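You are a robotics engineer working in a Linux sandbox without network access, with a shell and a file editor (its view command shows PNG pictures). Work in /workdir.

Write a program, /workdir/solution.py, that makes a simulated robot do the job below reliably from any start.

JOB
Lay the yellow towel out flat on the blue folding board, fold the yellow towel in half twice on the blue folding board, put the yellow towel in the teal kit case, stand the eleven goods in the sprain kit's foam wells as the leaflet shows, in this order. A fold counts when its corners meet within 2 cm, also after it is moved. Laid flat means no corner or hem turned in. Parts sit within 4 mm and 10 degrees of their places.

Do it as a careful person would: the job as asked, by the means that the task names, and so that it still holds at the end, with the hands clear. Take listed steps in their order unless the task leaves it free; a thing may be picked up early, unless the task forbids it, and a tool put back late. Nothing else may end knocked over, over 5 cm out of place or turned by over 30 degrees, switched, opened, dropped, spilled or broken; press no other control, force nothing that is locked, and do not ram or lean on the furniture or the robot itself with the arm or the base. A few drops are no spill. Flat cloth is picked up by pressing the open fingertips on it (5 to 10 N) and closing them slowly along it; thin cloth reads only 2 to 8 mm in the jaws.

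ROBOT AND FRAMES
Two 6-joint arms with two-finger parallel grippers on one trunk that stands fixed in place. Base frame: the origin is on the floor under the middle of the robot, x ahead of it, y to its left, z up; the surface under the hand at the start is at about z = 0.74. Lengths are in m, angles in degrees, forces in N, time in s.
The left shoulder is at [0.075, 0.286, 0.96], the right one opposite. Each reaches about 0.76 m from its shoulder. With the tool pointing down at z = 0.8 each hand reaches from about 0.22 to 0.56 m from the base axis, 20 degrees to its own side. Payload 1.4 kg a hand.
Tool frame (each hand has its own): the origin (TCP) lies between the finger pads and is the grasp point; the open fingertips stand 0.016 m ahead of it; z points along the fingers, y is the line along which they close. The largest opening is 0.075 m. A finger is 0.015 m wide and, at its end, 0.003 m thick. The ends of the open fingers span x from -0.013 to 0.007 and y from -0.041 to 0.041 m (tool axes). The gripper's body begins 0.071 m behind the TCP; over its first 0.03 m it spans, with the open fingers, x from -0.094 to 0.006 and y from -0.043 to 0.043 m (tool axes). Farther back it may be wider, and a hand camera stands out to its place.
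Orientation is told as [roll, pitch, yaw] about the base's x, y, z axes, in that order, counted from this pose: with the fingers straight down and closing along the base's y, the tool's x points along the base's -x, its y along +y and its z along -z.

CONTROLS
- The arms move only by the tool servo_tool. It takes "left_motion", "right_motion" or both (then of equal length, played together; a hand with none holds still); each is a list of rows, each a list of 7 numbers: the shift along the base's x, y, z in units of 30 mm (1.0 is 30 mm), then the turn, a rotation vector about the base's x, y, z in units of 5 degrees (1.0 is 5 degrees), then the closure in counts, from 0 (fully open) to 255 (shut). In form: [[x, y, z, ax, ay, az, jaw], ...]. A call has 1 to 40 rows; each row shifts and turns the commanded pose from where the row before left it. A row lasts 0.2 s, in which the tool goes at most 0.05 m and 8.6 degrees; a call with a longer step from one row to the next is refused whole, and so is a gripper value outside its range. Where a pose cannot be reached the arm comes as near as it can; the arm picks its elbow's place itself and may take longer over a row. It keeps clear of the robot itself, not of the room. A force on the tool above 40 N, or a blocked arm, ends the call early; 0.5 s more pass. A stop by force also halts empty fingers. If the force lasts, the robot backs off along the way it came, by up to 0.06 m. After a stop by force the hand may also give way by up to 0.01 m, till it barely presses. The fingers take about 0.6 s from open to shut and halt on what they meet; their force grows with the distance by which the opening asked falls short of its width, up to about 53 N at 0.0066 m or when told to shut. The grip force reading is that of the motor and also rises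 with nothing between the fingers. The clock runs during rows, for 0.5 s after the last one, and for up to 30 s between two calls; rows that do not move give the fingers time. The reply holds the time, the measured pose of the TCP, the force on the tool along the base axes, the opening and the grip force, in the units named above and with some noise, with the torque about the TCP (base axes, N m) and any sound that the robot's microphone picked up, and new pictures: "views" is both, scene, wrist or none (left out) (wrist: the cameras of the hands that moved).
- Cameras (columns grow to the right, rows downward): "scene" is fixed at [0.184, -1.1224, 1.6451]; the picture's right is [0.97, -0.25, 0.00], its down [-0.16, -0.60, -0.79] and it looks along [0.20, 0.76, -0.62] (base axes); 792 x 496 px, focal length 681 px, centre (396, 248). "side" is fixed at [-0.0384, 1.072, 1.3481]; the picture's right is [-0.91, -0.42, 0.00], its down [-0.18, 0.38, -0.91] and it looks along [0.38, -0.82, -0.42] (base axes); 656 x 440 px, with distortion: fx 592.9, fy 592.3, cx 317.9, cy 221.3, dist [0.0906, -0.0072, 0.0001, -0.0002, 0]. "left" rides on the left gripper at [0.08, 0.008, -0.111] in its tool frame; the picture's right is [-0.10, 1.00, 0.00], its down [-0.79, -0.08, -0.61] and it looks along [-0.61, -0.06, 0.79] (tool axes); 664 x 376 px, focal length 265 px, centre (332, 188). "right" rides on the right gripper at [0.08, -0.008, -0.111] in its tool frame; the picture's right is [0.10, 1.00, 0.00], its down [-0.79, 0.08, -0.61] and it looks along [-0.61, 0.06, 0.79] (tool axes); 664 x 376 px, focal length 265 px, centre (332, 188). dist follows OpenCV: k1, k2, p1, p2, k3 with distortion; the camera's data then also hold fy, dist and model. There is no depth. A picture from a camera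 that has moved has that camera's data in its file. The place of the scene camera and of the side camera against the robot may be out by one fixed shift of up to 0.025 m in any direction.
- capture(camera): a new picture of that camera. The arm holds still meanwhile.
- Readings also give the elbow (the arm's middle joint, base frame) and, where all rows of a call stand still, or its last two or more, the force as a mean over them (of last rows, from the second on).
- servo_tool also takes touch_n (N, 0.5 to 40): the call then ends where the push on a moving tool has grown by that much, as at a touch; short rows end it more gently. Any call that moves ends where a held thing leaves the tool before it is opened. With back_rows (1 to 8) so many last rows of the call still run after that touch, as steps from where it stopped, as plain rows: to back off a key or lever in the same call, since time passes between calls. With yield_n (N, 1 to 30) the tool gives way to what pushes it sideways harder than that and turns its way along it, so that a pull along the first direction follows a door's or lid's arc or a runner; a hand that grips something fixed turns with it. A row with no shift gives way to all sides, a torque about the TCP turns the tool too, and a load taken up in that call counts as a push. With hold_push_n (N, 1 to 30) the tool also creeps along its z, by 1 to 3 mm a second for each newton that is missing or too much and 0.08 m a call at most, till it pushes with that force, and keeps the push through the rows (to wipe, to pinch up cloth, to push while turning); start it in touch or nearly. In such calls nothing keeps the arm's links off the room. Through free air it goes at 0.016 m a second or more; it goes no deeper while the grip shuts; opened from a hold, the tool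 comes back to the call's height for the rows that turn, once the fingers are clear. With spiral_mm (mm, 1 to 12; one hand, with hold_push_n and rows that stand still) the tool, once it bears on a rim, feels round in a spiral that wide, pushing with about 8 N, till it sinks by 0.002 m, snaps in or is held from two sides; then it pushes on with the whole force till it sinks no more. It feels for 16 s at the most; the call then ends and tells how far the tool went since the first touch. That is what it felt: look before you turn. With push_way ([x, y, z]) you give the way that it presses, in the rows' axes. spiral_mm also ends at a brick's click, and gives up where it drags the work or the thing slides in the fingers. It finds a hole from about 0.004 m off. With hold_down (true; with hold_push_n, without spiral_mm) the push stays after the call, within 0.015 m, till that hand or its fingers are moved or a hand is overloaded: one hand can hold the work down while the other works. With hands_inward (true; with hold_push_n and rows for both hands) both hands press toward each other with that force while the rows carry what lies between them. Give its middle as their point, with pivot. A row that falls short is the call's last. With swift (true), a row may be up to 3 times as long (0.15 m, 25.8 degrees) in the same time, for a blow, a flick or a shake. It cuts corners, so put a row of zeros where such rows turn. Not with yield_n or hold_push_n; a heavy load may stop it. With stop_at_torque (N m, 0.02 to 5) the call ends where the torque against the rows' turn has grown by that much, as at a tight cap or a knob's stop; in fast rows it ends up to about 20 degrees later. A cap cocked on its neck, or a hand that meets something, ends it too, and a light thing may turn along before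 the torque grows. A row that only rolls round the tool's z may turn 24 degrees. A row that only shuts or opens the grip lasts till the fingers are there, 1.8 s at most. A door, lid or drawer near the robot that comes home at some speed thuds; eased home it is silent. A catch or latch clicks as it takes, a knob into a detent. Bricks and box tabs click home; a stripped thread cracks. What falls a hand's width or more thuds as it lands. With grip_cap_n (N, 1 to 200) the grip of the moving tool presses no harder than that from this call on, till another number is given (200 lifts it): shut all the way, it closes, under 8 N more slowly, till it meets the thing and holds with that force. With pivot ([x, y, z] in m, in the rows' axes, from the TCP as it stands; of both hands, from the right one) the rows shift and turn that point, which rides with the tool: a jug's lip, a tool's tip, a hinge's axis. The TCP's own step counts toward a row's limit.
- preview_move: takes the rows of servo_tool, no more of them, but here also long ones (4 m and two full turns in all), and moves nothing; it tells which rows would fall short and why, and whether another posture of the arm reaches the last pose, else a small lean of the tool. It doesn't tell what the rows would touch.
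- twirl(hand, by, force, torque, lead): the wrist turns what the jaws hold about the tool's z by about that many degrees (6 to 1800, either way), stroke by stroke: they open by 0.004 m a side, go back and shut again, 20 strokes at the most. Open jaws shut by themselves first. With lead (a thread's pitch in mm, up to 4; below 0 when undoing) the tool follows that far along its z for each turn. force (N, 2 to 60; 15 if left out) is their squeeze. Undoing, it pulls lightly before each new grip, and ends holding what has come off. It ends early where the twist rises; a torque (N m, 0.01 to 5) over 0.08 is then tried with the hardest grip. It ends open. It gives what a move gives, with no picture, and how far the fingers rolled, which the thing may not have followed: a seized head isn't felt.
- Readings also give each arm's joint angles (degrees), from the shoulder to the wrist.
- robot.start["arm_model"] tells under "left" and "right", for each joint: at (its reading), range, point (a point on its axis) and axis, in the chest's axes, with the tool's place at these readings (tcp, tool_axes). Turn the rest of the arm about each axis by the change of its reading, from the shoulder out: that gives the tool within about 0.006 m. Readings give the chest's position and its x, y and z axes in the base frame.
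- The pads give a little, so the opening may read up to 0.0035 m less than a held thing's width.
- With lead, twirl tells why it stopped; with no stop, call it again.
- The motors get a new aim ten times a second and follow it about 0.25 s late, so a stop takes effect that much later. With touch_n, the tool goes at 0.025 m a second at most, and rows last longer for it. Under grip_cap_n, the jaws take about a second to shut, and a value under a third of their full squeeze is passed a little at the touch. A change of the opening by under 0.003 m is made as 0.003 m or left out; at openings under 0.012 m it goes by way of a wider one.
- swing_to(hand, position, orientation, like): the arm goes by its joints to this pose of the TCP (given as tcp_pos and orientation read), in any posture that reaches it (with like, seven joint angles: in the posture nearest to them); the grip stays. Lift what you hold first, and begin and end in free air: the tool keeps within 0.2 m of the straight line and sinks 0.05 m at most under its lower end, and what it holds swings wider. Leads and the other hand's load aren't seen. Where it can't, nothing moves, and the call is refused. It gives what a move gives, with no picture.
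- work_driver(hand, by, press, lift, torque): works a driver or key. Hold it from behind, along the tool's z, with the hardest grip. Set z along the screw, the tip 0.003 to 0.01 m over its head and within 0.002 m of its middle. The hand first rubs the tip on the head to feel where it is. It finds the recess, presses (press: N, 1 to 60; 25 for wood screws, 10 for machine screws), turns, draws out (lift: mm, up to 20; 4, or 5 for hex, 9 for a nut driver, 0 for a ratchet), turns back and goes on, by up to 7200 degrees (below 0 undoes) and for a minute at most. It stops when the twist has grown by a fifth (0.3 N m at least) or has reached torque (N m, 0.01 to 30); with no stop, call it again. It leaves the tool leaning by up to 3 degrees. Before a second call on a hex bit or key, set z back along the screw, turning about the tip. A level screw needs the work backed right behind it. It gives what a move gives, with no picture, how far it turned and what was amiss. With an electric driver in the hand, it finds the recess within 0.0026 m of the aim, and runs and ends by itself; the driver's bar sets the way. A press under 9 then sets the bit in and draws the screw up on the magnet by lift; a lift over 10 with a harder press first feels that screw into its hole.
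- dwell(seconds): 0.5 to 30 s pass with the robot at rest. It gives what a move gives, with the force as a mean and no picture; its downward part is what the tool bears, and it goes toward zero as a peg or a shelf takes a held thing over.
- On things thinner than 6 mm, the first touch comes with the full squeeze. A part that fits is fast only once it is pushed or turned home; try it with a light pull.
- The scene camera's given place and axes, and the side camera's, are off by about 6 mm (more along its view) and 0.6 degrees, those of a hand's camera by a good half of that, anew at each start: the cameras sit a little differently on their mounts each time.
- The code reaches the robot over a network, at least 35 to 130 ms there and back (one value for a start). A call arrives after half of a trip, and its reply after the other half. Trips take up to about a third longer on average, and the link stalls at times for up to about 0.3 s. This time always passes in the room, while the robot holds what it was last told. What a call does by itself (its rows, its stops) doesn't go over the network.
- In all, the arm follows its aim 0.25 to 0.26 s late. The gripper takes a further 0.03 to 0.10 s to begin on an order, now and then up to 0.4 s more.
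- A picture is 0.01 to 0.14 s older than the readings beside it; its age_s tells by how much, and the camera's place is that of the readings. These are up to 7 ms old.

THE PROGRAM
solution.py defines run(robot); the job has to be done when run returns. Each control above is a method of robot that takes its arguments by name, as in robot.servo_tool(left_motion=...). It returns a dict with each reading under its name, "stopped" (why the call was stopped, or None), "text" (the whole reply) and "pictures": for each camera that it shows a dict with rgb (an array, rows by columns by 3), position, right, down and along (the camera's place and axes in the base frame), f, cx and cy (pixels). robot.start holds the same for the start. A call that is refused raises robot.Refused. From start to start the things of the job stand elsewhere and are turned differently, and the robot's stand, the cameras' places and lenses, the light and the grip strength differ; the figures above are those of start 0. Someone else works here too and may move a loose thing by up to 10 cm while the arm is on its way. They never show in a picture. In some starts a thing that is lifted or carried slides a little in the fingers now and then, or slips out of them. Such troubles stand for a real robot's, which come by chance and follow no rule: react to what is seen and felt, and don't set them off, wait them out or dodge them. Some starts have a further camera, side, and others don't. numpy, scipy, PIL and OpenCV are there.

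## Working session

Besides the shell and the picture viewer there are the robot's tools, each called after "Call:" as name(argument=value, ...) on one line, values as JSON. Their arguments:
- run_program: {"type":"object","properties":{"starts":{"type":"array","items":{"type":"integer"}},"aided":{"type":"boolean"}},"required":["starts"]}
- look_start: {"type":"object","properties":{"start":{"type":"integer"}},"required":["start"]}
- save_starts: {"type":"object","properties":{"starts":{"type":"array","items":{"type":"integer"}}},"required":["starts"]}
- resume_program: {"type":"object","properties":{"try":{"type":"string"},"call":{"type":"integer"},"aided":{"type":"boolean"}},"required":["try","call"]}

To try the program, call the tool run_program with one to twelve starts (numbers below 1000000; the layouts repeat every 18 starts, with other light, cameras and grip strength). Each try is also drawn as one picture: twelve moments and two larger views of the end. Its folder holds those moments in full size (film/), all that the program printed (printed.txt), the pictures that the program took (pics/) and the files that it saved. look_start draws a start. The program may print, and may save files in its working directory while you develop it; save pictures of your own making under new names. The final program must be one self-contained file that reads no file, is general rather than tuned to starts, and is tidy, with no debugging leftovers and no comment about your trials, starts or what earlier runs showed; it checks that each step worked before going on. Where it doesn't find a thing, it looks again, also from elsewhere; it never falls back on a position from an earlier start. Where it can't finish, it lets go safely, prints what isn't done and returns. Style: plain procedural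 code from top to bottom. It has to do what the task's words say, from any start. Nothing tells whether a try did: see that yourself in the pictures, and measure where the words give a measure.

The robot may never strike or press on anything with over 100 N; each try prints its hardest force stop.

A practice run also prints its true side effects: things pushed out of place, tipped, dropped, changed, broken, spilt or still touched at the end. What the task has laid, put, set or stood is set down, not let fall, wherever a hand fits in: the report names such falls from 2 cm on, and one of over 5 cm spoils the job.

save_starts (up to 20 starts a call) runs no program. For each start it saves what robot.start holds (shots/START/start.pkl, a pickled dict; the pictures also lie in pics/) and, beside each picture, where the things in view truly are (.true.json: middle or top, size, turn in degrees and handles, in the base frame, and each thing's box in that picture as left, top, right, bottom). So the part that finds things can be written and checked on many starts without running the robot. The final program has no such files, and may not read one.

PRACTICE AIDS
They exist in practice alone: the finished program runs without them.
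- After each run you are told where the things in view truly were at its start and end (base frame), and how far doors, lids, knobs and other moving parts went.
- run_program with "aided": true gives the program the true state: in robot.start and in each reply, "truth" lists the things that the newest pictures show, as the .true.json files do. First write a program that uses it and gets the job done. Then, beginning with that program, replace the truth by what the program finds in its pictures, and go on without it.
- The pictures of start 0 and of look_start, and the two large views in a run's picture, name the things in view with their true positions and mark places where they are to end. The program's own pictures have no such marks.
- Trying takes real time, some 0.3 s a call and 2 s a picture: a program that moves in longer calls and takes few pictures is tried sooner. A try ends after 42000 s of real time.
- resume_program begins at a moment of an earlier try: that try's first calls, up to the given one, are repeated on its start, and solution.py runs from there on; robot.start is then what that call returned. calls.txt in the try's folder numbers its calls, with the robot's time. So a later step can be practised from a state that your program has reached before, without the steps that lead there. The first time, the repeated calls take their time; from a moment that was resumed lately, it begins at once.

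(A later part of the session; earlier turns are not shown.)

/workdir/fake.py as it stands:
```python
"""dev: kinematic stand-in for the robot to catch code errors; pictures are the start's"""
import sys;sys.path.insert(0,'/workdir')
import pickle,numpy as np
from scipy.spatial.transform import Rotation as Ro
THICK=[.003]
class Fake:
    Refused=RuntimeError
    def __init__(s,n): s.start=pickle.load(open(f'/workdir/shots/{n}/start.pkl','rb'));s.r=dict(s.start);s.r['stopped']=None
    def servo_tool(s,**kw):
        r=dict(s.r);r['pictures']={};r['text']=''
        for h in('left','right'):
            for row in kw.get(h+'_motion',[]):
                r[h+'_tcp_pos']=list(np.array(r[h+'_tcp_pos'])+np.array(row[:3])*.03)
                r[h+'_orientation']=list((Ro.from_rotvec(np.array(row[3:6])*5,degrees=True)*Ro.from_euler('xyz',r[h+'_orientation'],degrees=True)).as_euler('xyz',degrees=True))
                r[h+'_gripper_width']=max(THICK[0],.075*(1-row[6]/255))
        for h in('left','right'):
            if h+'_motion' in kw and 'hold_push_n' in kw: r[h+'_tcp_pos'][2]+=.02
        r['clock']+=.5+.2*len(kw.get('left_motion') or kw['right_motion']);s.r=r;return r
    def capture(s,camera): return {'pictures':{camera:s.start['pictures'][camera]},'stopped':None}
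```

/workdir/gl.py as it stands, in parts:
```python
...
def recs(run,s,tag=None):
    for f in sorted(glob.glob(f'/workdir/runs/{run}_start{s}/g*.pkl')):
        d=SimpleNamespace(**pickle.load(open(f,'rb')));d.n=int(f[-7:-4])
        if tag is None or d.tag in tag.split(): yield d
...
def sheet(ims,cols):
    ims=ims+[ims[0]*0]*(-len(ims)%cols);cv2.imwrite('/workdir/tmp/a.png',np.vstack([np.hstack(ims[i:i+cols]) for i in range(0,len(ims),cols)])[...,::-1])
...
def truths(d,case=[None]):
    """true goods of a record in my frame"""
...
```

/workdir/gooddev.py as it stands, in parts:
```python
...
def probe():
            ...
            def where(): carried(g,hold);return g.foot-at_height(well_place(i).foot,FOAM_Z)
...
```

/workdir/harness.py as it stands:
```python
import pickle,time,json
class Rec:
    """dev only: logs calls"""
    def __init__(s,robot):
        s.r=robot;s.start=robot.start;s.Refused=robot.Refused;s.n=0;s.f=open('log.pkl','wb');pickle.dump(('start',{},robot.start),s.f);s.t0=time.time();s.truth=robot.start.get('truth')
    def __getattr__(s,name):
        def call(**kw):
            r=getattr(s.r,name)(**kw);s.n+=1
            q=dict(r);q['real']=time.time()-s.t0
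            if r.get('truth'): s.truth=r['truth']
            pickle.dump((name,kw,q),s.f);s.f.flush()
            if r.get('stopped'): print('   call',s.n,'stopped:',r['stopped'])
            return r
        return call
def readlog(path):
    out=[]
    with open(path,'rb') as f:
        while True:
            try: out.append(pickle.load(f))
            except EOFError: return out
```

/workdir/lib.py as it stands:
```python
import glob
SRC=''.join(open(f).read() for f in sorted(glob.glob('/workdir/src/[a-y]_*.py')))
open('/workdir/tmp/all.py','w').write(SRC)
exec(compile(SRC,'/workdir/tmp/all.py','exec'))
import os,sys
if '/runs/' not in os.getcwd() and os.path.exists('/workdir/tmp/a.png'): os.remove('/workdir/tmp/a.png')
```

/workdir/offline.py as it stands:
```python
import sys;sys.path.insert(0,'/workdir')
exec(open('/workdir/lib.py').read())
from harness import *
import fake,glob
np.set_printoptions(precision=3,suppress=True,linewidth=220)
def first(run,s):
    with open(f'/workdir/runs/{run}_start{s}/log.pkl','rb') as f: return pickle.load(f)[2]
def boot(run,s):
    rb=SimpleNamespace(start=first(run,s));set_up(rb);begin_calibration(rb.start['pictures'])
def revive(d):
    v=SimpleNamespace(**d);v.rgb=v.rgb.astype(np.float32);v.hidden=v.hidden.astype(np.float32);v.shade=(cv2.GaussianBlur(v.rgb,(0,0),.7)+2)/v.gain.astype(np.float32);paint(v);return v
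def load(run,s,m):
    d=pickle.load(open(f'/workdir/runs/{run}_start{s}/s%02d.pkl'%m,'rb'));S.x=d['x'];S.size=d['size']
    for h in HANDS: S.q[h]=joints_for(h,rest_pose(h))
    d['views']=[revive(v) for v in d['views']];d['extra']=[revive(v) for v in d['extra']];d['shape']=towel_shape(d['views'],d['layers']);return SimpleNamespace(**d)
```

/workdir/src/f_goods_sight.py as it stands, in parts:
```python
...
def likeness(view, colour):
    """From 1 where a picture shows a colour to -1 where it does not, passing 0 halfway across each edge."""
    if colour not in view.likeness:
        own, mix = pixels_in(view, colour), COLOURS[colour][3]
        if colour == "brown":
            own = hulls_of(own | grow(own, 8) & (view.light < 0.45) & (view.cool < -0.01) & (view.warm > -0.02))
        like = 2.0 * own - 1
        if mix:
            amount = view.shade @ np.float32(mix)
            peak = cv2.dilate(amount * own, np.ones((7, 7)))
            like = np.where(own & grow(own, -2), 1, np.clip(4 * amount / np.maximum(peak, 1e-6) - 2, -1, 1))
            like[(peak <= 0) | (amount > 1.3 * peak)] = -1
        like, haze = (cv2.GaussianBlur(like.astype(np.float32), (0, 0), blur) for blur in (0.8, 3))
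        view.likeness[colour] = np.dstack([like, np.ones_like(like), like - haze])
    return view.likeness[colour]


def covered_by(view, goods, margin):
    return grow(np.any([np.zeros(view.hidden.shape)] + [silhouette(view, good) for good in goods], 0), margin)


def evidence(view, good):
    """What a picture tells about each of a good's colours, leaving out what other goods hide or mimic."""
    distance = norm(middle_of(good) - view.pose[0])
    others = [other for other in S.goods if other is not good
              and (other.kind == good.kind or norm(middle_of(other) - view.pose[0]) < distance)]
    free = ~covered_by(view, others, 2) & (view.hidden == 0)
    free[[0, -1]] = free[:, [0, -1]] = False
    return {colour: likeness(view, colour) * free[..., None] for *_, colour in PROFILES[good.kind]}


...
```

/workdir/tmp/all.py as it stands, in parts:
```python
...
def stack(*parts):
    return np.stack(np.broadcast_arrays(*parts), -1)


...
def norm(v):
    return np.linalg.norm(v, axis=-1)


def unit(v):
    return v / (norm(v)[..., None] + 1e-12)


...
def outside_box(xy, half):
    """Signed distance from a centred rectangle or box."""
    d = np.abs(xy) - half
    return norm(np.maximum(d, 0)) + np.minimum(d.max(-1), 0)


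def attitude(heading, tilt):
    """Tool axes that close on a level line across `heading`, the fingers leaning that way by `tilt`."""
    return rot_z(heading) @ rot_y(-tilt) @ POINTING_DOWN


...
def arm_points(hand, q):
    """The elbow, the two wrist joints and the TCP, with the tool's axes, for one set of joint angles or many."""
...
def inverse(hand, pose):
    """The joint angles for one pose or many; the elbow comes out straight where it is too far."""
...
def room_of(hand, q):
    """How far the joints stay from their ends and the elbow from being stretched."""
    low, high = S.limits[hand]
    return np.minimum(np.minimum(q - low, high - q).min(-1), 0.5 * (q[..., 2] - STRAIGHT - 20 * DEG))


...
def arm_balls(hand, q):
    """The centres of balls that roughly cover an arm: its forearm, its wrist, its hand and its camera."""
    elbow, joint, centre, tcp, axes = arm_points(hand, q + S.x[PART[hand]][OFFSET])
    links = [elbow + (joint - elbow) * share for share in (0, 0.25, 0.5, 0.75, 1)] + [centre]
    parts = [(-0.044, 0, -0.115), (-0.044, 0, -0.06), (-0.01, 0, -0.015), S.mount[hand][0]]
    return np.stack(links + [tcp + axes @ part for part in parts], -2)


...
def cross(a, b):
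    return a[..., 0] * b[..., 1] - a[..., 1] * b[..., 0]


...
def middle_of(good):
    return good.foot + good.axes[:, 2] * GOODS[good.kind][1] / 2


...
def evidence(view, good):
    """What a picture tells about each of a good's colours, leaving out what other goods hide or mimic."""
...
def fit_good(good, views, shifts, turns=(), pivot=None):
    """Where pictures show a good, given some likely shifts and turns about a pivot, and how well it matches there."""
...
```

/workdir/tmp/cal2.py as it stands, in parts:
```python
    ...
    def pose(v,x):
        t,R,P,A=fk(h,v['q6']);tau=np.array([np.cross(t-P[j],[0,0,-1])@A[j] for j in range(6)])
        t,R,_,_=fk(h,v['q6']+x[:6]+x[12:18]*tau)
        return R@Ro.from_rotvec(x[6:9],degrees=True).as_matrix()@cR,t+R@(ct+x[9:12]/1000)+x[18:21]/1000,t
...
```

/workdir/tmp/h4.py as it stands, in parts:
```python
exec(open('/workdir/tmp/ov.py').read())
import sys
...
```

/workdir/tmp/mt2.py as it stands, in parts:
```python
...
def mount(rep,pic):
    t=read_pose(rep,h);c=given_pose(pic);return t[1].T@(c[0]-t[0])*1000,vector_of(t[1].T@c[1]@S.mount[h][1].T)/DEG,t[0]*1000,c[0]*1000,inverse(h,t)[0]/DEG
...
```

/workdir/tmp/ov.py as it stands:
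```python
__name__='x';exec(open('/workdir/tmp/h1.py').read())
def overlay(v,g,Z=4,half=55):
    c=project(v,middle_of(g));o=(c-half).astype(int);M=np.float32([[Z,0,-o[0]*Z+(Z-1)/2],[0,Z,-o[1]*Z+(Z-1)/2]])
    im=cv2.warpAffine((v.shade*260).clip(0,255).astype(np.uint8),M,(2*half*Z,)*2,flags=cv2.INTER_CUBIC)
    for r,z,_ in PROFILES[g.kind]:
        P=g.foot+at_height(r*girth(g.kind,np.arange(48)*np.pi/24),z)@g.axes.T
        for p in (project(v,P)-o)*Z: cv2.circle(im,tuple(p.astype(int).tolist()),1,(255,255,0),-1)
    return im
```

View /workdir/start0/pics/000_scene.png

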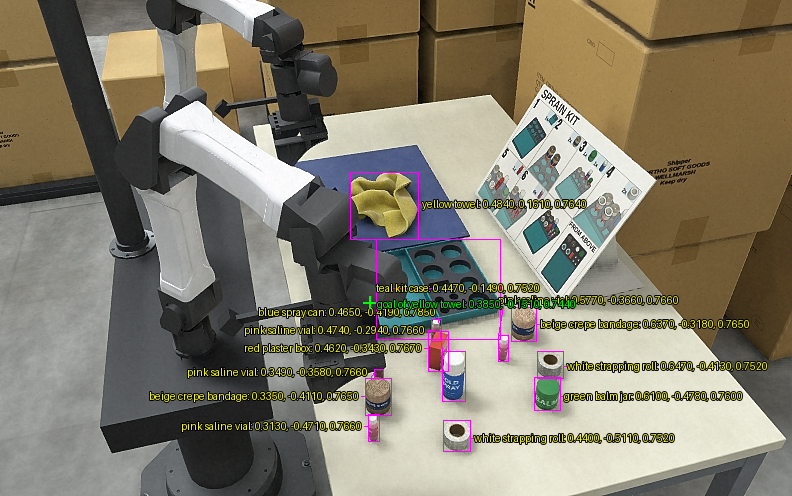

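```bash
cd /workdir && cat > tmp/b1.py <<'E'
exec(open('/workdir/offline.py').read())
boot('022',3)
B=pickle.load(open('/workdir/tmp/B.pkl','rb'))
S.x[PART['right']][OFFSET]=0
for b in B:
    h,t,z,x,jaw=b[:5]
    if jaw: continue
    q=inverse('right',(np.array([x,-.27,z]),attitude(h*DEG,t*DEG)))
    c=arm_balls('right',q)[5:]
    sh=c-S.base['right'];sh[:,2]=np.maximum(sh[:,2]-.05,0)
    print(h,t,z,round(x,3),'beam',(outside_box(c-BEAM_MIDDLE,BEAM_HALF)*1000).round(),'sh',((norm(sh)-.05)*1000).round(),'room',round(room_of('right',q)/DEG),(q/DEG).round())
E
python tmp/b1.py; python - <<'E'
import pickle
o=pickle.load(open('/workdir/runs/022_start3/probe.pkl','rb'))
for i in (8,16,17,40): print(o[i][:4],o[i][4][:700])
E
```

```text
0 -40 0.78 0.16 beam [141. 106.  70.  15.  63.] sh [192. 160. 125.  71.  62.] room 38 [ 7. 39. 41. 50.  5.  5.]
0 -20 0.76 0.16 beam [107.  79.  60.  20.  37.] sh [150. 133. 115.  68.  17.] room 28 [ 9. 23. 57. 30.  3.  8.]
0 -20 0.78 0.172 beam [127.  93.  72.  25.  57.] sh [162. 145. 126.  80.  28.] room 32 [ 8. 20. 53. 36.  3.  8.]
0 -20 0.83 0.178 beam [164. 119.  80.  31. 107.] sh [168. 151. 132.  86.  34.] room 36 [ 8. 10. 49. 51.  3.  7.]
0 -20 0.88 0.166 beam [196. 146.  94.  41. 157.] sh [157. 139. 121.  74.  22.] room 24 [ 8. -1. 46. 64.  3.  8.]
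0 0 0.76 0.202 beam [111.  87.  84.  51.  17.] sh [138. 138. 138. 105.  16.] room 20 [ 9. 10. 65. 16.  0.  9.]
0 0 0.78 0.196 beam [121.  88.  78.  44.  37.] sh [132. 132. 132.  99.  10.] room 20 [ 9.  3. 65. 23.  0.  9.]
0 0 0.83 0.226 beam [179. 141. 114.  74.  87.] sh [162. 162. 162. 129.  39.] room 32 [ 8. -2. 53. 39.  0.  8.]
0 0 0.88 0.214 beam [215. 171. 129.  74. 137.] sh [154. 150. 150. 117.  27.] room 35 [  9. -11.  48.  53.   0.   9.]
0 20 0.76 0.302 beam [147. 145. 161. 145.  27.] sh [179. 196. 215. 199.  81.] room 24 [ 8. 12. 61. -3. -3.  7.]
0 20 0.78 0.295 beam [153. 144. 154. 137.  20.] sh [172. 189. 208. 191.  74.] room 24 [ 8.  5. 61.  3. -3.  7.]
0 20 0.83 0.25 beam [164. 134. 119.  92.  52.] sh [127. 144. 163. 147.  30.] room 20 [ 10. -17.  65.  22.  -3.   9.]
0 20 0.88 0.265 beam [216. 182. 158. 116. 102.] sh [146. 159. 178. 161.  45.] room 31 [  9. -20.  54.  36.  -3.   8.]
45 -40 0.76 0.19 beam [128. 104.  80.  45.  58.] sh [213. 182. 148.  98.  95.] room 39 [ 29.  45.  35.  49. -10. -12.]
45 -40 0.78 0.196 beam [136. 110.  85.  46.  77.] sh [219. 187. 154. 104. 101.] room 34 [ 29.  41.  34.  54. -10. -13.]
45 -40 0.83 0.202 beam [158. 122.  91.  52. 123.] sh [224. 193. 159. 110. 107.] room 24 [ 28.  32.  32.  64. -11. -13.]
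45 -20 0.76 0.202 beam [119.  97.  84.  53.  41.] sh [184. 167. 150. 108.  70.] room 36 [ 25.  27.  49.  33.  -7. -19.]
45 -20 0.78 0.202 beam [128.  99.  84.  50.  60.] sh [184. 167. 150. 108.  70.] room 37 [ 25.  23.  48.  38.  -7. -19.]
45 -20 0.83 0.202 beam [160. 119.  86.  50. 109.] sh [184. 167. 150. 108.  70.] room 37 [ 25.  13.  46.  51.  -7. -19.]
45 -20 0.88 0.154 beam [178. 129.  76.  37. 157.] sh [142. 124. 106.  62.  22.] room 24 [ 31.  -4.  49.  64.  -5. -13.]
45 0 0.76 0.214 beam [110.  86.  83.  60.  17.] sh [145. 145. 145. 115.  57.] room 22 [ 18.  11.  63.  16.   0. -27.]
45 0 0.78 0.214 beam [124.  93.  83.  59.  37.] sh [145. 145. 145. 115.  57.] room 23 [ 18.   5.  62.  23.   0. -27.]
45 0 0.83 0.202 beam [159. 115.  80.  47.  87.] sh [134. 134. 134. 104.  45.] room 26 [ 19.  -8.  59.  40.   0. -26.]
45 0 0.88 0.166 beam [195. 145.  93.  42. 137.] sh [104. 100. 100.  69.  12.] room 28 [ 24. -24.  57.  58.   0. -21.]
45 20 0.76 0.265 beam [120. 108. 118. 106.  27.] sh [145. 159. 174. 161.  91.] room 17 [  6.   7.  68.  -0.  13. -38.]
45 20 0.78 0.258 beam [129. 109. 110.  99.  20.] sh [137. 151. 167. 153.  84.] room 17 [  6.  -1.  68.   7.  12. -37.]
45 20 0.83 0.213 beam [153. 112.  81.  54.  52.] sh [ 93. 107. 123. 109.  44.] room 15 [  8. -26.  70.  31.  12. -36.]
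45 20 0.88 0.183 beam [198. 151. 104.  49. 102.] sh [70. 78. 94. 80. 22.] room 21 [ 10. -42.  64.  52.  11. -34.]
90 -40 0.76 0.226 beam [64. 64. 65. 67. 82.] sh [188. 166. 145. 123. 127.] room 41 [ 46.  41.  44.  37. -27. -37.]
90 -40 0.78 0.226 beam [69. 64. 64. 64. 94.] sh [188. 166. 145. 123. 127.] room 41 [ 46.  36.  44.  41. -27. -37.]
90 -40 0.83 0.226 beam [ 99.  73.  64.  64. 133.] sh [188. 166. 145. 123. 127.] room 36 [ 46.  25.  44.  52. -27. -37.]
90 -20 0.76 0.226 beam [80. 64. 64. 66. 80.] sh [160. 150. 140. 122. 123.] room 28 [ 38.  23.  57.  23. -16. -51.]
90 -20 0.78 0.226 beam [93. 67. 64. 64. 91.] sh [160. 150. 140. 122. 123.] room 29 [ 38.  18.  56.  29. -16. -51.]
90 -20 0.83 0.226 beam [134.  94.  66.  64. 128.] sh [160. 150. 140. 122. 123.] room 32 [ 38.   6.  53.  44. -16. -51.]
90 -20 0.88 0.172 beam [168. 119.  68.  38. 158.] sh [121. 107.  95.  71.  69.] room 27 [ 49. -11.  54.  61. -13. -39.]
90 0 0.76 0.226 beam [97. 67. 64. 65. 72.] sh [132. 132. 132. 121. 130.] room 19 [ 24.   9.  66.  15.   0. -66.]
90 0 0.78 0.226 beam [112.  76.  64.  64.  79.] sh [132. 132. 132. 121. 130.] room 20 [ 24.   3.  65.  22.   0. -66.]
90 0 0.83 0.214 beam [152. 105.  63.  52. 104.] sh [121. 121. 121. 109. 118.] room 24 [ 26. -12.  61.  40.   0. -64.]
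90 0 0.88 0.184 beam [194. 143.  89.  47. 140.] sh [99. 94. 94. 80. 90.] room 27 [ 31. -26.  58.  58.   0. -59.]
90 20 0.76 0.228 beam [101.  72.  66.  66.  72.] sh [118. 121. 125. 121. 143.] room 16 [  5.   4.  69.  15.  20. -85.]
90 20 0.78 0.228 beam [117.  82.  66.  66.  72.] sh [118. 121. 125. 121. 143.] room 17 [  5.  -2.  68.  23.  20. -85.]
90 20 0.83 0.22 beam [158. 115.  75.  58.  83.] sh [111. 113. 118. 114. 136.] room 22 [  5. -16.  63.  41.  20. -85.]
90 20 0.88 0.19 beam [199. 152. 101.  52. 108.] sh [ 87.  84.  90.  84. 110.] room 26 [  6. -31.  59.  60.  20. -83.]
-45 -40 0.76 0.19 beam [128. 104.  80.  45.  52.] sh [190. 161. 132.  93.  83.] room 43 [-17.  42.  42.  43.  18.  22.]
-45 -40 0.78 0.196 beam [136. 110.  85.  46.  72.] sh [195. 167. 138.  99.  89.] room 40 [-16.  38.  41.  48.  18.  23.]
-45 -40 0.83 0.202 beam [158. 122.  91.  52. 120.] sh [201. 173. 144. 105.  95.] room 29 [-16.  28.  39.  59.  18.  23.]
-45 -20 0.76 0.202 beam [119.  97.  84.  53.  38.] sh [165. 151. 136. 104.  72.] room 31 [-11.  24.  54.  28.  11.  33.]
-45 -20 0.78 0.202 beam [128.  99.  84.  50.  58.] sh [165. 151. 136. 104.  72.] room 31 [-11.  19.  54.  34.  11.  33.]
-45 -20 0.83 0.202 beam [160. 119.  86.  50. 108.] sh [165. 151. 136. 104.  72.] room 34 [-11.   8.  51.  48.  11.  33.]
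-45 -20 0.88 0.154 beam [178. 129.  76.  37. 157.] sh [119. 103.  88.  56.  32.] room 25 [-14. -10.  55.  63.  10.  30.]
-45 0 0.76 0.214 beam [110.  86.  83.  60.  17.] sh [135. 135. 135. 113.  74.] room 20 [-0.  9. 65. 15.  0. 45.]
-45 0 0.78 0.214 beam [124.  93.  83.  59.  37.] sh [135. 135. 135. 113.  74.] room 21 [-0.  3. 64. 23.  0. 45.]
-45 0 0.83 0.202 beam [159. 115.  80.  47.  87.] sh [123. 123. 123. 101.  65.] room 24 [ -0. -11.  61.  40.   0.  45.]
-45 0 0.88 0.178 beam [198. 149.  98.  47. 137.] sh [103.  99.  99.  77.  50.] room 28 [ -0. -25.  57.  58.   0.  45.]
-45 20 0.76 0.273 beam [126. 116. 125. 114.  26.] sh [156. 166. 178. 167. 116.] room 21 [ 11.   9.  64.   6. -17.  55.]
-45 20 0.78 0.265 beam [134. 115. 118. 106.  18.] sh [148. 158. 170. 160. 110.] room 21 [ 12.   2.  64.  13. -17.  55.]
-45 20 0.83 0.213 beam [153. 112.  81.  54.  52.] sh [ 97. 107. 118. 108.  75.] room 18 [ 16. -23.  67.  35. -17.  60.]
-45 20 0.88 0.19 beam [198. 152. 106.  53. 102.] sh [82. 84. 96. 86. 65.] room 24 [ 19. -35.  61.  56. -18.  63.]
-90 -40 0.76 0.226 beam [64. 64. 65. 67. 71.] sh [149. 133. 121. 116. 111.] room 30 [-34.  36.  55.  24.  32.  49.]
-90 -40 0.78 0.226 beam [69. 64. 64. 64. 85.] sh [149. 133. 121. 116. 111.] room 29 [-34.  31.  56.  29.  32.  49.]
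-90 -40 0.83 0.226 beam [ 99.  73.  64.  64. 126.] sh [149. 133. 121. 116. 111.] room 30 [-34.  18.  55.  42.  32.  49.]
-90 -40 0.88 0.184 beam [127.  89.  49.  38. 163.] sh [116.  96.  81.  75.  69.] room 27 [-42.   1.  58.  60.  29.  41.]
-90 -20 0.76 0.226 beam [80. 64. 64. 66. 69.] sh [129. 124. 119. 117. 123.] room 20 [-22.  18.  65.  14.  18.  66.]
-90 -20 0.78 0.226 beam [93. 67. 64. 64. 81.] sh [129. 124. 119. 117. 123.] room 20 [-22.  12.  65.  21.  18.  66.]
-90 -20 0.83 0.226 beam [134.  94.  66.  64. 122.] sh [129. 124. 119. 117. 123.] room 24 [-22.  -2.  61.  39.  18.  66.]
-90 -20 0.88 0.19 beam [170. 122.  73.  46. 159.] sh [97. 90. 84. 81. 91.] room 25 [-28. -19.  60.  59.  18.  61.]
-90 0 0.76 0.226 beam [97. 67. 64. 65. 60.] sh [117. 117. 117. 117. 144.] room 15 [-5.  6. 70. 14.  0. 85.]
-90 0 0.78 0.226 beam [112.  76.  64.  64.  68.] sh [117. 117. 117. 117. 144.] room 17 [-5. -0. 68. 22.  0. 85.]
-90 0 0.83 0.214 beam [152. 105.  63.  52.  98.] sh [105. 105. 105. 105. 134.] room 21 [ -5. -16.  64.  42.   0.  85.]
-90 0 0.88 0.19 beam [194. 144.  90.  50. 138.] sh [ 86.  81.  81.  82. 116.] room 26 [ -6. -30.  59.  61.   0.  84.]
-90 20 0.76 0.228 beam [101.  72.  66.  66.  59.] sh [124. 120. 118. 119. 166.] room 12 [ 15.   7.  66.  22. -19. 106.]
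-90 20 0.78 0.228 beam [117.  82.  66.  66.  59.] sh [124. 120. 118. 119. 166.] room 12 [ 15.   1.  65.  30. -19. 106.]
-90 20 0.83 0.22 beam [158. 115.  75.  58.  73.] sh [116. 112. 110. 112. 160.] room 11 [ 16. -12.  60.  47. -19. 107.]
-90 20 0.88 0.19 beam [199. 152. 101.  52. 105.] sh [ 94.  83.  80.  83. 139.] room 8 [ 19. -26.  56.  66. -19. 110.]
(0, -20, 0.76, 0) right hand would fall short: row 32, 33 (row 32: the arm would meet the robot's body; short by 0.005 m and 0.0 degrees; no clear posture reaches the last pose from here; it does with the tool turned by [-20.0, 21.0, 7.0] degrees about the base axes)
(0, 0, 0.76, 0) right hand would fall short: row 25, 26, 27, 28, 29, 30, 31, 32, 33 (row 25: the arm would meet the robot's body; short by 0.009 m and 0.0 degrees; no clear posture reaches the last pose from here)
(0, 0, 0.76, 255) right hand would fall short: row 25, 26, 27, 28, 29, 30, 31, 32, 33 (row 25: the arm would meet the robot's body; short by 0.009 m and 0.0 degrees; no clear posture reaches the last pose from here)
(45, 0, 0.76, 0) right hand would fall short: row 23, 24, 25, 26, 27, 28, 29, 30, 31, 32, 33 (row 23: the arm would meet the robot's body; short by 0.005 m and 0.0 degrees; no clear posture reaches the last pose from here)
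```

```bash
cd /workdir && cat > tmp/h5.py <<'E'
exec(open('/workdir/tmp/ov.py').read())
ims=[]
for s in STARTS22:
    for d in recs('022',s,'well'):
        S.x=d.x;S.goods=d.goods;g=d.target
        if g.kind!='roll': continue
        T=[t for t in truths(d) if t.kind==g.kind and norm(t.centre-middle_of(g))<.02]
        if not T or not d.case_seen: continue
        t=min(T,key=lambda t:norm(t.centre-middle_of(g)));v=revive(d.view);a=d.tool[1];fw=unit(np.cross(a[:,1],UP))
        f=fit_good(g,[v],[.003*UP,.003*fw,.0015*a[:,1]],[.04*a[:,1]],d.tool[0]+a@PAD)
        e=np.array([fw,a[:,1],UP])@(middle_of(f)-t.centre)*1e3
        print(s,d.n,e.round(1),round(np.arcsin(f.axes[:,2]@fw)/DEG),t.tilt,round(f.match,2),round(f.shown,2))
        if norm(e)>3 and len(ims)<12:
            ims.append(overlay(v,f,2,70));v2=copy.copy(v);v2.shade=np.repeat(evidence(v,g)['brown'][...,:1]*.4+.5,3,2);ims.append(overlay(v2,t,2,70))
sheet(ims,4)
E
python tmp/h5.py
```

```text
1 25 [-1.6 -0.4  1.2] -1 1 0.84 0.94
1 27 [-1.5  0.3  1.4] 0 1 0.84 0.94
2 25 [-0.9 -0.5  0.2] -3 0 0.67 0.95
2 29 [ 0.5 -0.4  0.6] -2 1 0.71 0.95
2 33 [-1.2 -1.1  1.5] -3 0 0.72 0.73
3 19 [-0.  -0.1 -0. ] -2 0 0.76 0.94
3 23 [-0.4 -0.8  0.3] 0 1 0.74 0.93
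4 27 [ 0.  -0.1  1.5] -4 0 0.74 0.92
6 28 [-0.7 -0.2  0.4] -3 0 0.78 0.93
6 30 [ 1.2 -0.1  0.2] -2 2 0.79 0.93
6 32 [ 0.2 -0.4  0.7] -3 1 0.78 0.93
6 36 [ 0.2  0.3 -0.5] -3 1 0.76 0.92
6 38 [ 0.8 -1.3  1.4] -5 1 0.74 0.92
6 40 [ 0.3 -0.6  0.6] -3 1 0.76 0.92
7 23 [ 0.4 -0.4 -0.2] -2 1 0.81 0.93
7 29 [ 0.5 -0.  -1. ] -1 1 0.7 0.84
7 32 [ 2.9  1.9 -4.8] 3 6 0.37 0.05
7 34 [-1.5  0.9  1.2] 1 6 0.62 0.21
9 25 [-0.8 -0.1  1.7] -1 1 0.78 0.92
9 29 [0.  0.1 0.4] -1 0 0.78 0.39
10 25 [-2.3  0.7  2.2] -7 1 0.74 0.93
10 28 [-0.   0.2  0.5] -4 1 0.75 0.88
10 30 [ 0.5 -0.   0.4] -2 1 0.75 0.91
10 32 [-0.1  0.1  0.2] -2 1 0.74 0.9
14 24 [-2.4  0.6  2.6] -7 1 0.52 0.93
14 26 [-3.   0.1  1.8] -7 3 0.75 0.93
14 32 [-1.1  0.7  1.3] -3 1 0.81 0.87
16 19 [-0.5  0.   1.2] -3 0 0.79 0.92
16 22 [-0.4 -0.3 -0.3] -1 1 0.74 0.9
16 24 [0.1 0.3 0. ] 1 1 0.7 0.94
16 26 [-0.3 -0.1  0.6] 0 2 0.64 0.94
17 22 [-0.4 -0.5  1.9] -6 0 0.68 0.93
17 25 [-0.7 -0.7  1.9] -7 0 0.69 0.93
17 28 [ 3.6 -1.5 -0.7] -5 1 0.66 0.63
17 31 [ 1.2 -1.  -0.3] -7 0 0.65 0.69
17 33 [ 1.9 -0.8 -0.3] -6 0 0.67 0.71
```

View /workdir/tmp/a.png

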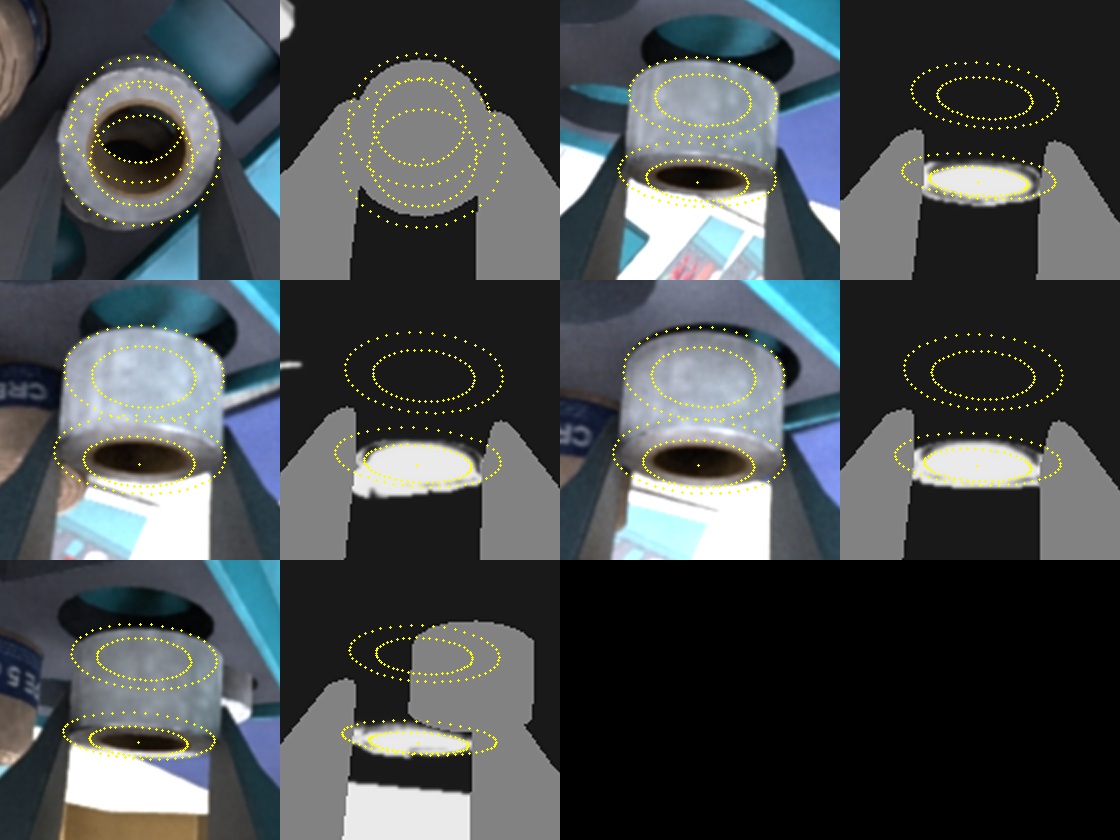

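```bash
cd /workdir && python - <<'E'
import re
p='src/f_goods_sight.py';s=open(p).read()
old=s[s.index('    distance = norm(middle_of(good) - view.pose[0])\n    others = '):s.index('    free[[0, -1]]')]
new='''    others = [other for other in S.goods if other is not good]
    before = [other for other in others if norm(middle_of(other) - view.pose[0]) < norm(middle_of(good) - view.pose[0])]
    alike = covered_by(view, [other for other in others if other.kind == good.kind], 2) & ~covered_by(view, [good], -2)
    free = ~covered_by(view, before, 2) & ~alike & (view.hidden == 0)
'''
s=s.replace(old,new)
s=s.replace('(view.light < 0.45) & (view.cool < -0.01)','(view.light < LL) & (view.cool < -0.01)')
open(p,'w').write(s)
E
for L in 0.45 0.3 0.2; do sed "s/^ims=\[\]/ims=[];LL=$L;E=[]/; s/^        print(s,d.n.*/        E.append(e)/; s/^sheet(ims,4)/E=np.array(E);print(LL,E.mean(0),E.std(0),abs(E).max(0))/" tmp/h5.py > tmp/h6.py; python tmp/h6.py; done
cat > tmp/b2.py <<'E'
exec(open('/workdir/offline.py').read())
boot('022',3);print(S.base)
B=[b for b in pickle.load(open('/workdir/tmp/B.pkl','rb')) if not b[4]]
S.x[PART['right']][OFFSET]=0
q=np.array([inverse('right',(np.array([b[3],-.27,b[2]]),attitude(b[0]*DEG,b[1]*DEG))) for b in B])
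_,_,cen,tcp,ax=arm_points('right',q)
def gaps(p):
    parts=[(-0.044, 0, -0.115), (-0.044, 0, -0.06), (-0.01, 0, -0.015), S.mount['right'][0],(-.075,.025,-.08),(-.075,-.025,-.08)]
    c=np.stack([cen]+[tcp+ax@np.array(x) for x in parts],1)
    sh=c-S.base['right'];sh[...,2]=np.maximum(sh[...,2]-p[7],0)
    r=np.r_[p[:6],p[5]]
    return (np.minimum(outside_box(c-BEAM_MIDDLE,BEAM_HALF),norm(sh)-p[6])-r).min(1)
rng=np.random.default_rng(0);p=np.array([.06,.055,.06,.03,.03,.03,.06,.05])
L=lambda p:(lambda g:(np.where(g>0,6*g,g)**2).mean())(gaps(p))
for i in range(20000):
    t=p+rng.normal(size=8)*.004*(rng.random(8)<.3);t=t.clip(.02,.09)
    if L(t)<L(p):p=t
print(p,np.sort(gaps(p)*1000).round())
for b,g in zip(B,gaps(p)):
    if g>.003 or g<-.014: print(b[:4],round(g*1000))
E
python tmp/b2.py
```

```text
0.45 [-0.229 -0.168  0.668] [1.224 0.56  0.854] [3.868 1.531 2.618]
0.3 [-0.267 -0.138  0.682] [1.233 0.592 1.005] [4.332 1.401 5.659]
0.2 [-0.224 -0.137  0.59 ] [0.968 0.561 0.578] [2.96  1.231 1.638]
{'left': array([0.06, 0.3 , 0.96]), 'right': array([ 0.06, -0.3 ,  0.96])}
[0.052 0.068 0.084 0.029 0.027 0.027 0.063 0.02 ] [-36. -30. -27. -25. -24. -21. -21. -20. -20. -20. -20. -20. -20. -20. -20. -20. -20. -20. -20. -20. -20. -19. -19. -19. -19. -18. -18. -18. -17. -17. -16. -14. -14. -13. -12. -12. -11. -10. -10. -10. -10. -10.  -9.
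  -8.  -8.  -7.  -7.  -6.  -5.  -5.  -5.  -5.  -4.  -4.  -3.  -2.  -1.  -1.  -1.  -1.  -1.  -1.  -1.  -1.   0.   1.   1.   1.   1.   1.   2.   5.   7.   7.]
(0, -40, 0.78, 0.16000000000000003) -14
(0, -20, 0.76, 0.16000000000000003) -25
(0, 0, 0.76, 0.202) -24
(0, 0, 0.78, 0.196) -30
(0, 20, 0.88, 0.265) 5
(45, -40, 0.83, 0.202) 7
(45, 0, 0.88, 0.166) -27
(45, 20, 0.88, 0.18250000000000002) -18
(90, -40, 0.76, 0.22600000000000003) -20
(90, -40, 0.78, 0.22600000000000003) -20
(90, -40, 0.83, 0.22600000000000003) -20
(90, -20, 0.76, 0.22600000000000003) -20
(90, -20, 0.78, 0.22600000000000003) -20
(90, -20, 0.83, 0.22600000000000003) -18
(90, -20, 0.88, 0.17200000000000001) -16
(90, 0, 0.76, 0.22600000000000003) -20
(90, 0, 0.78, 0.22600000000000003) -20
(90, 0, 0.83, 0.21400000000000002) -21
(90, 20, 0.76, 0.22750000000000004) -19
(90, 20, 0.78, 0.22750000000000004) -19
(-45, -40, 0.83, 0.202) 7
(-90, -40, 0.76, 0.22600000000000003) -20
(-90, -40, 0.78, 0.22600000000000003) -20
(-90, -40, 0.83, 0.22600000000000003) -20
(-90, -40, 0.88, 0.18400000000000002) -36
(-90, -20, 0.76, 0.22600000000000003) -20
(-90, -20, 0.78, 0.22600000000000003) -20
(-90, -20, 0.83, 0.22600000000000003) -18
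(-90, 0, 0.76, 0.22600000000000003) -20
(-90, 0, 0.78, 0.22600000000000003) -20
(-90, 0, 0.83, 0.21400000000000002) -21
(-90, 0, 0.88, 0.19000000000000003) -17
(-90, 20, 0.76, 0.22750000000000004) -19
(-90, 20, 0.78, 0.22750000000000004) -19
(-90, 20, 0.88, 0.19000000000000003) -17
```

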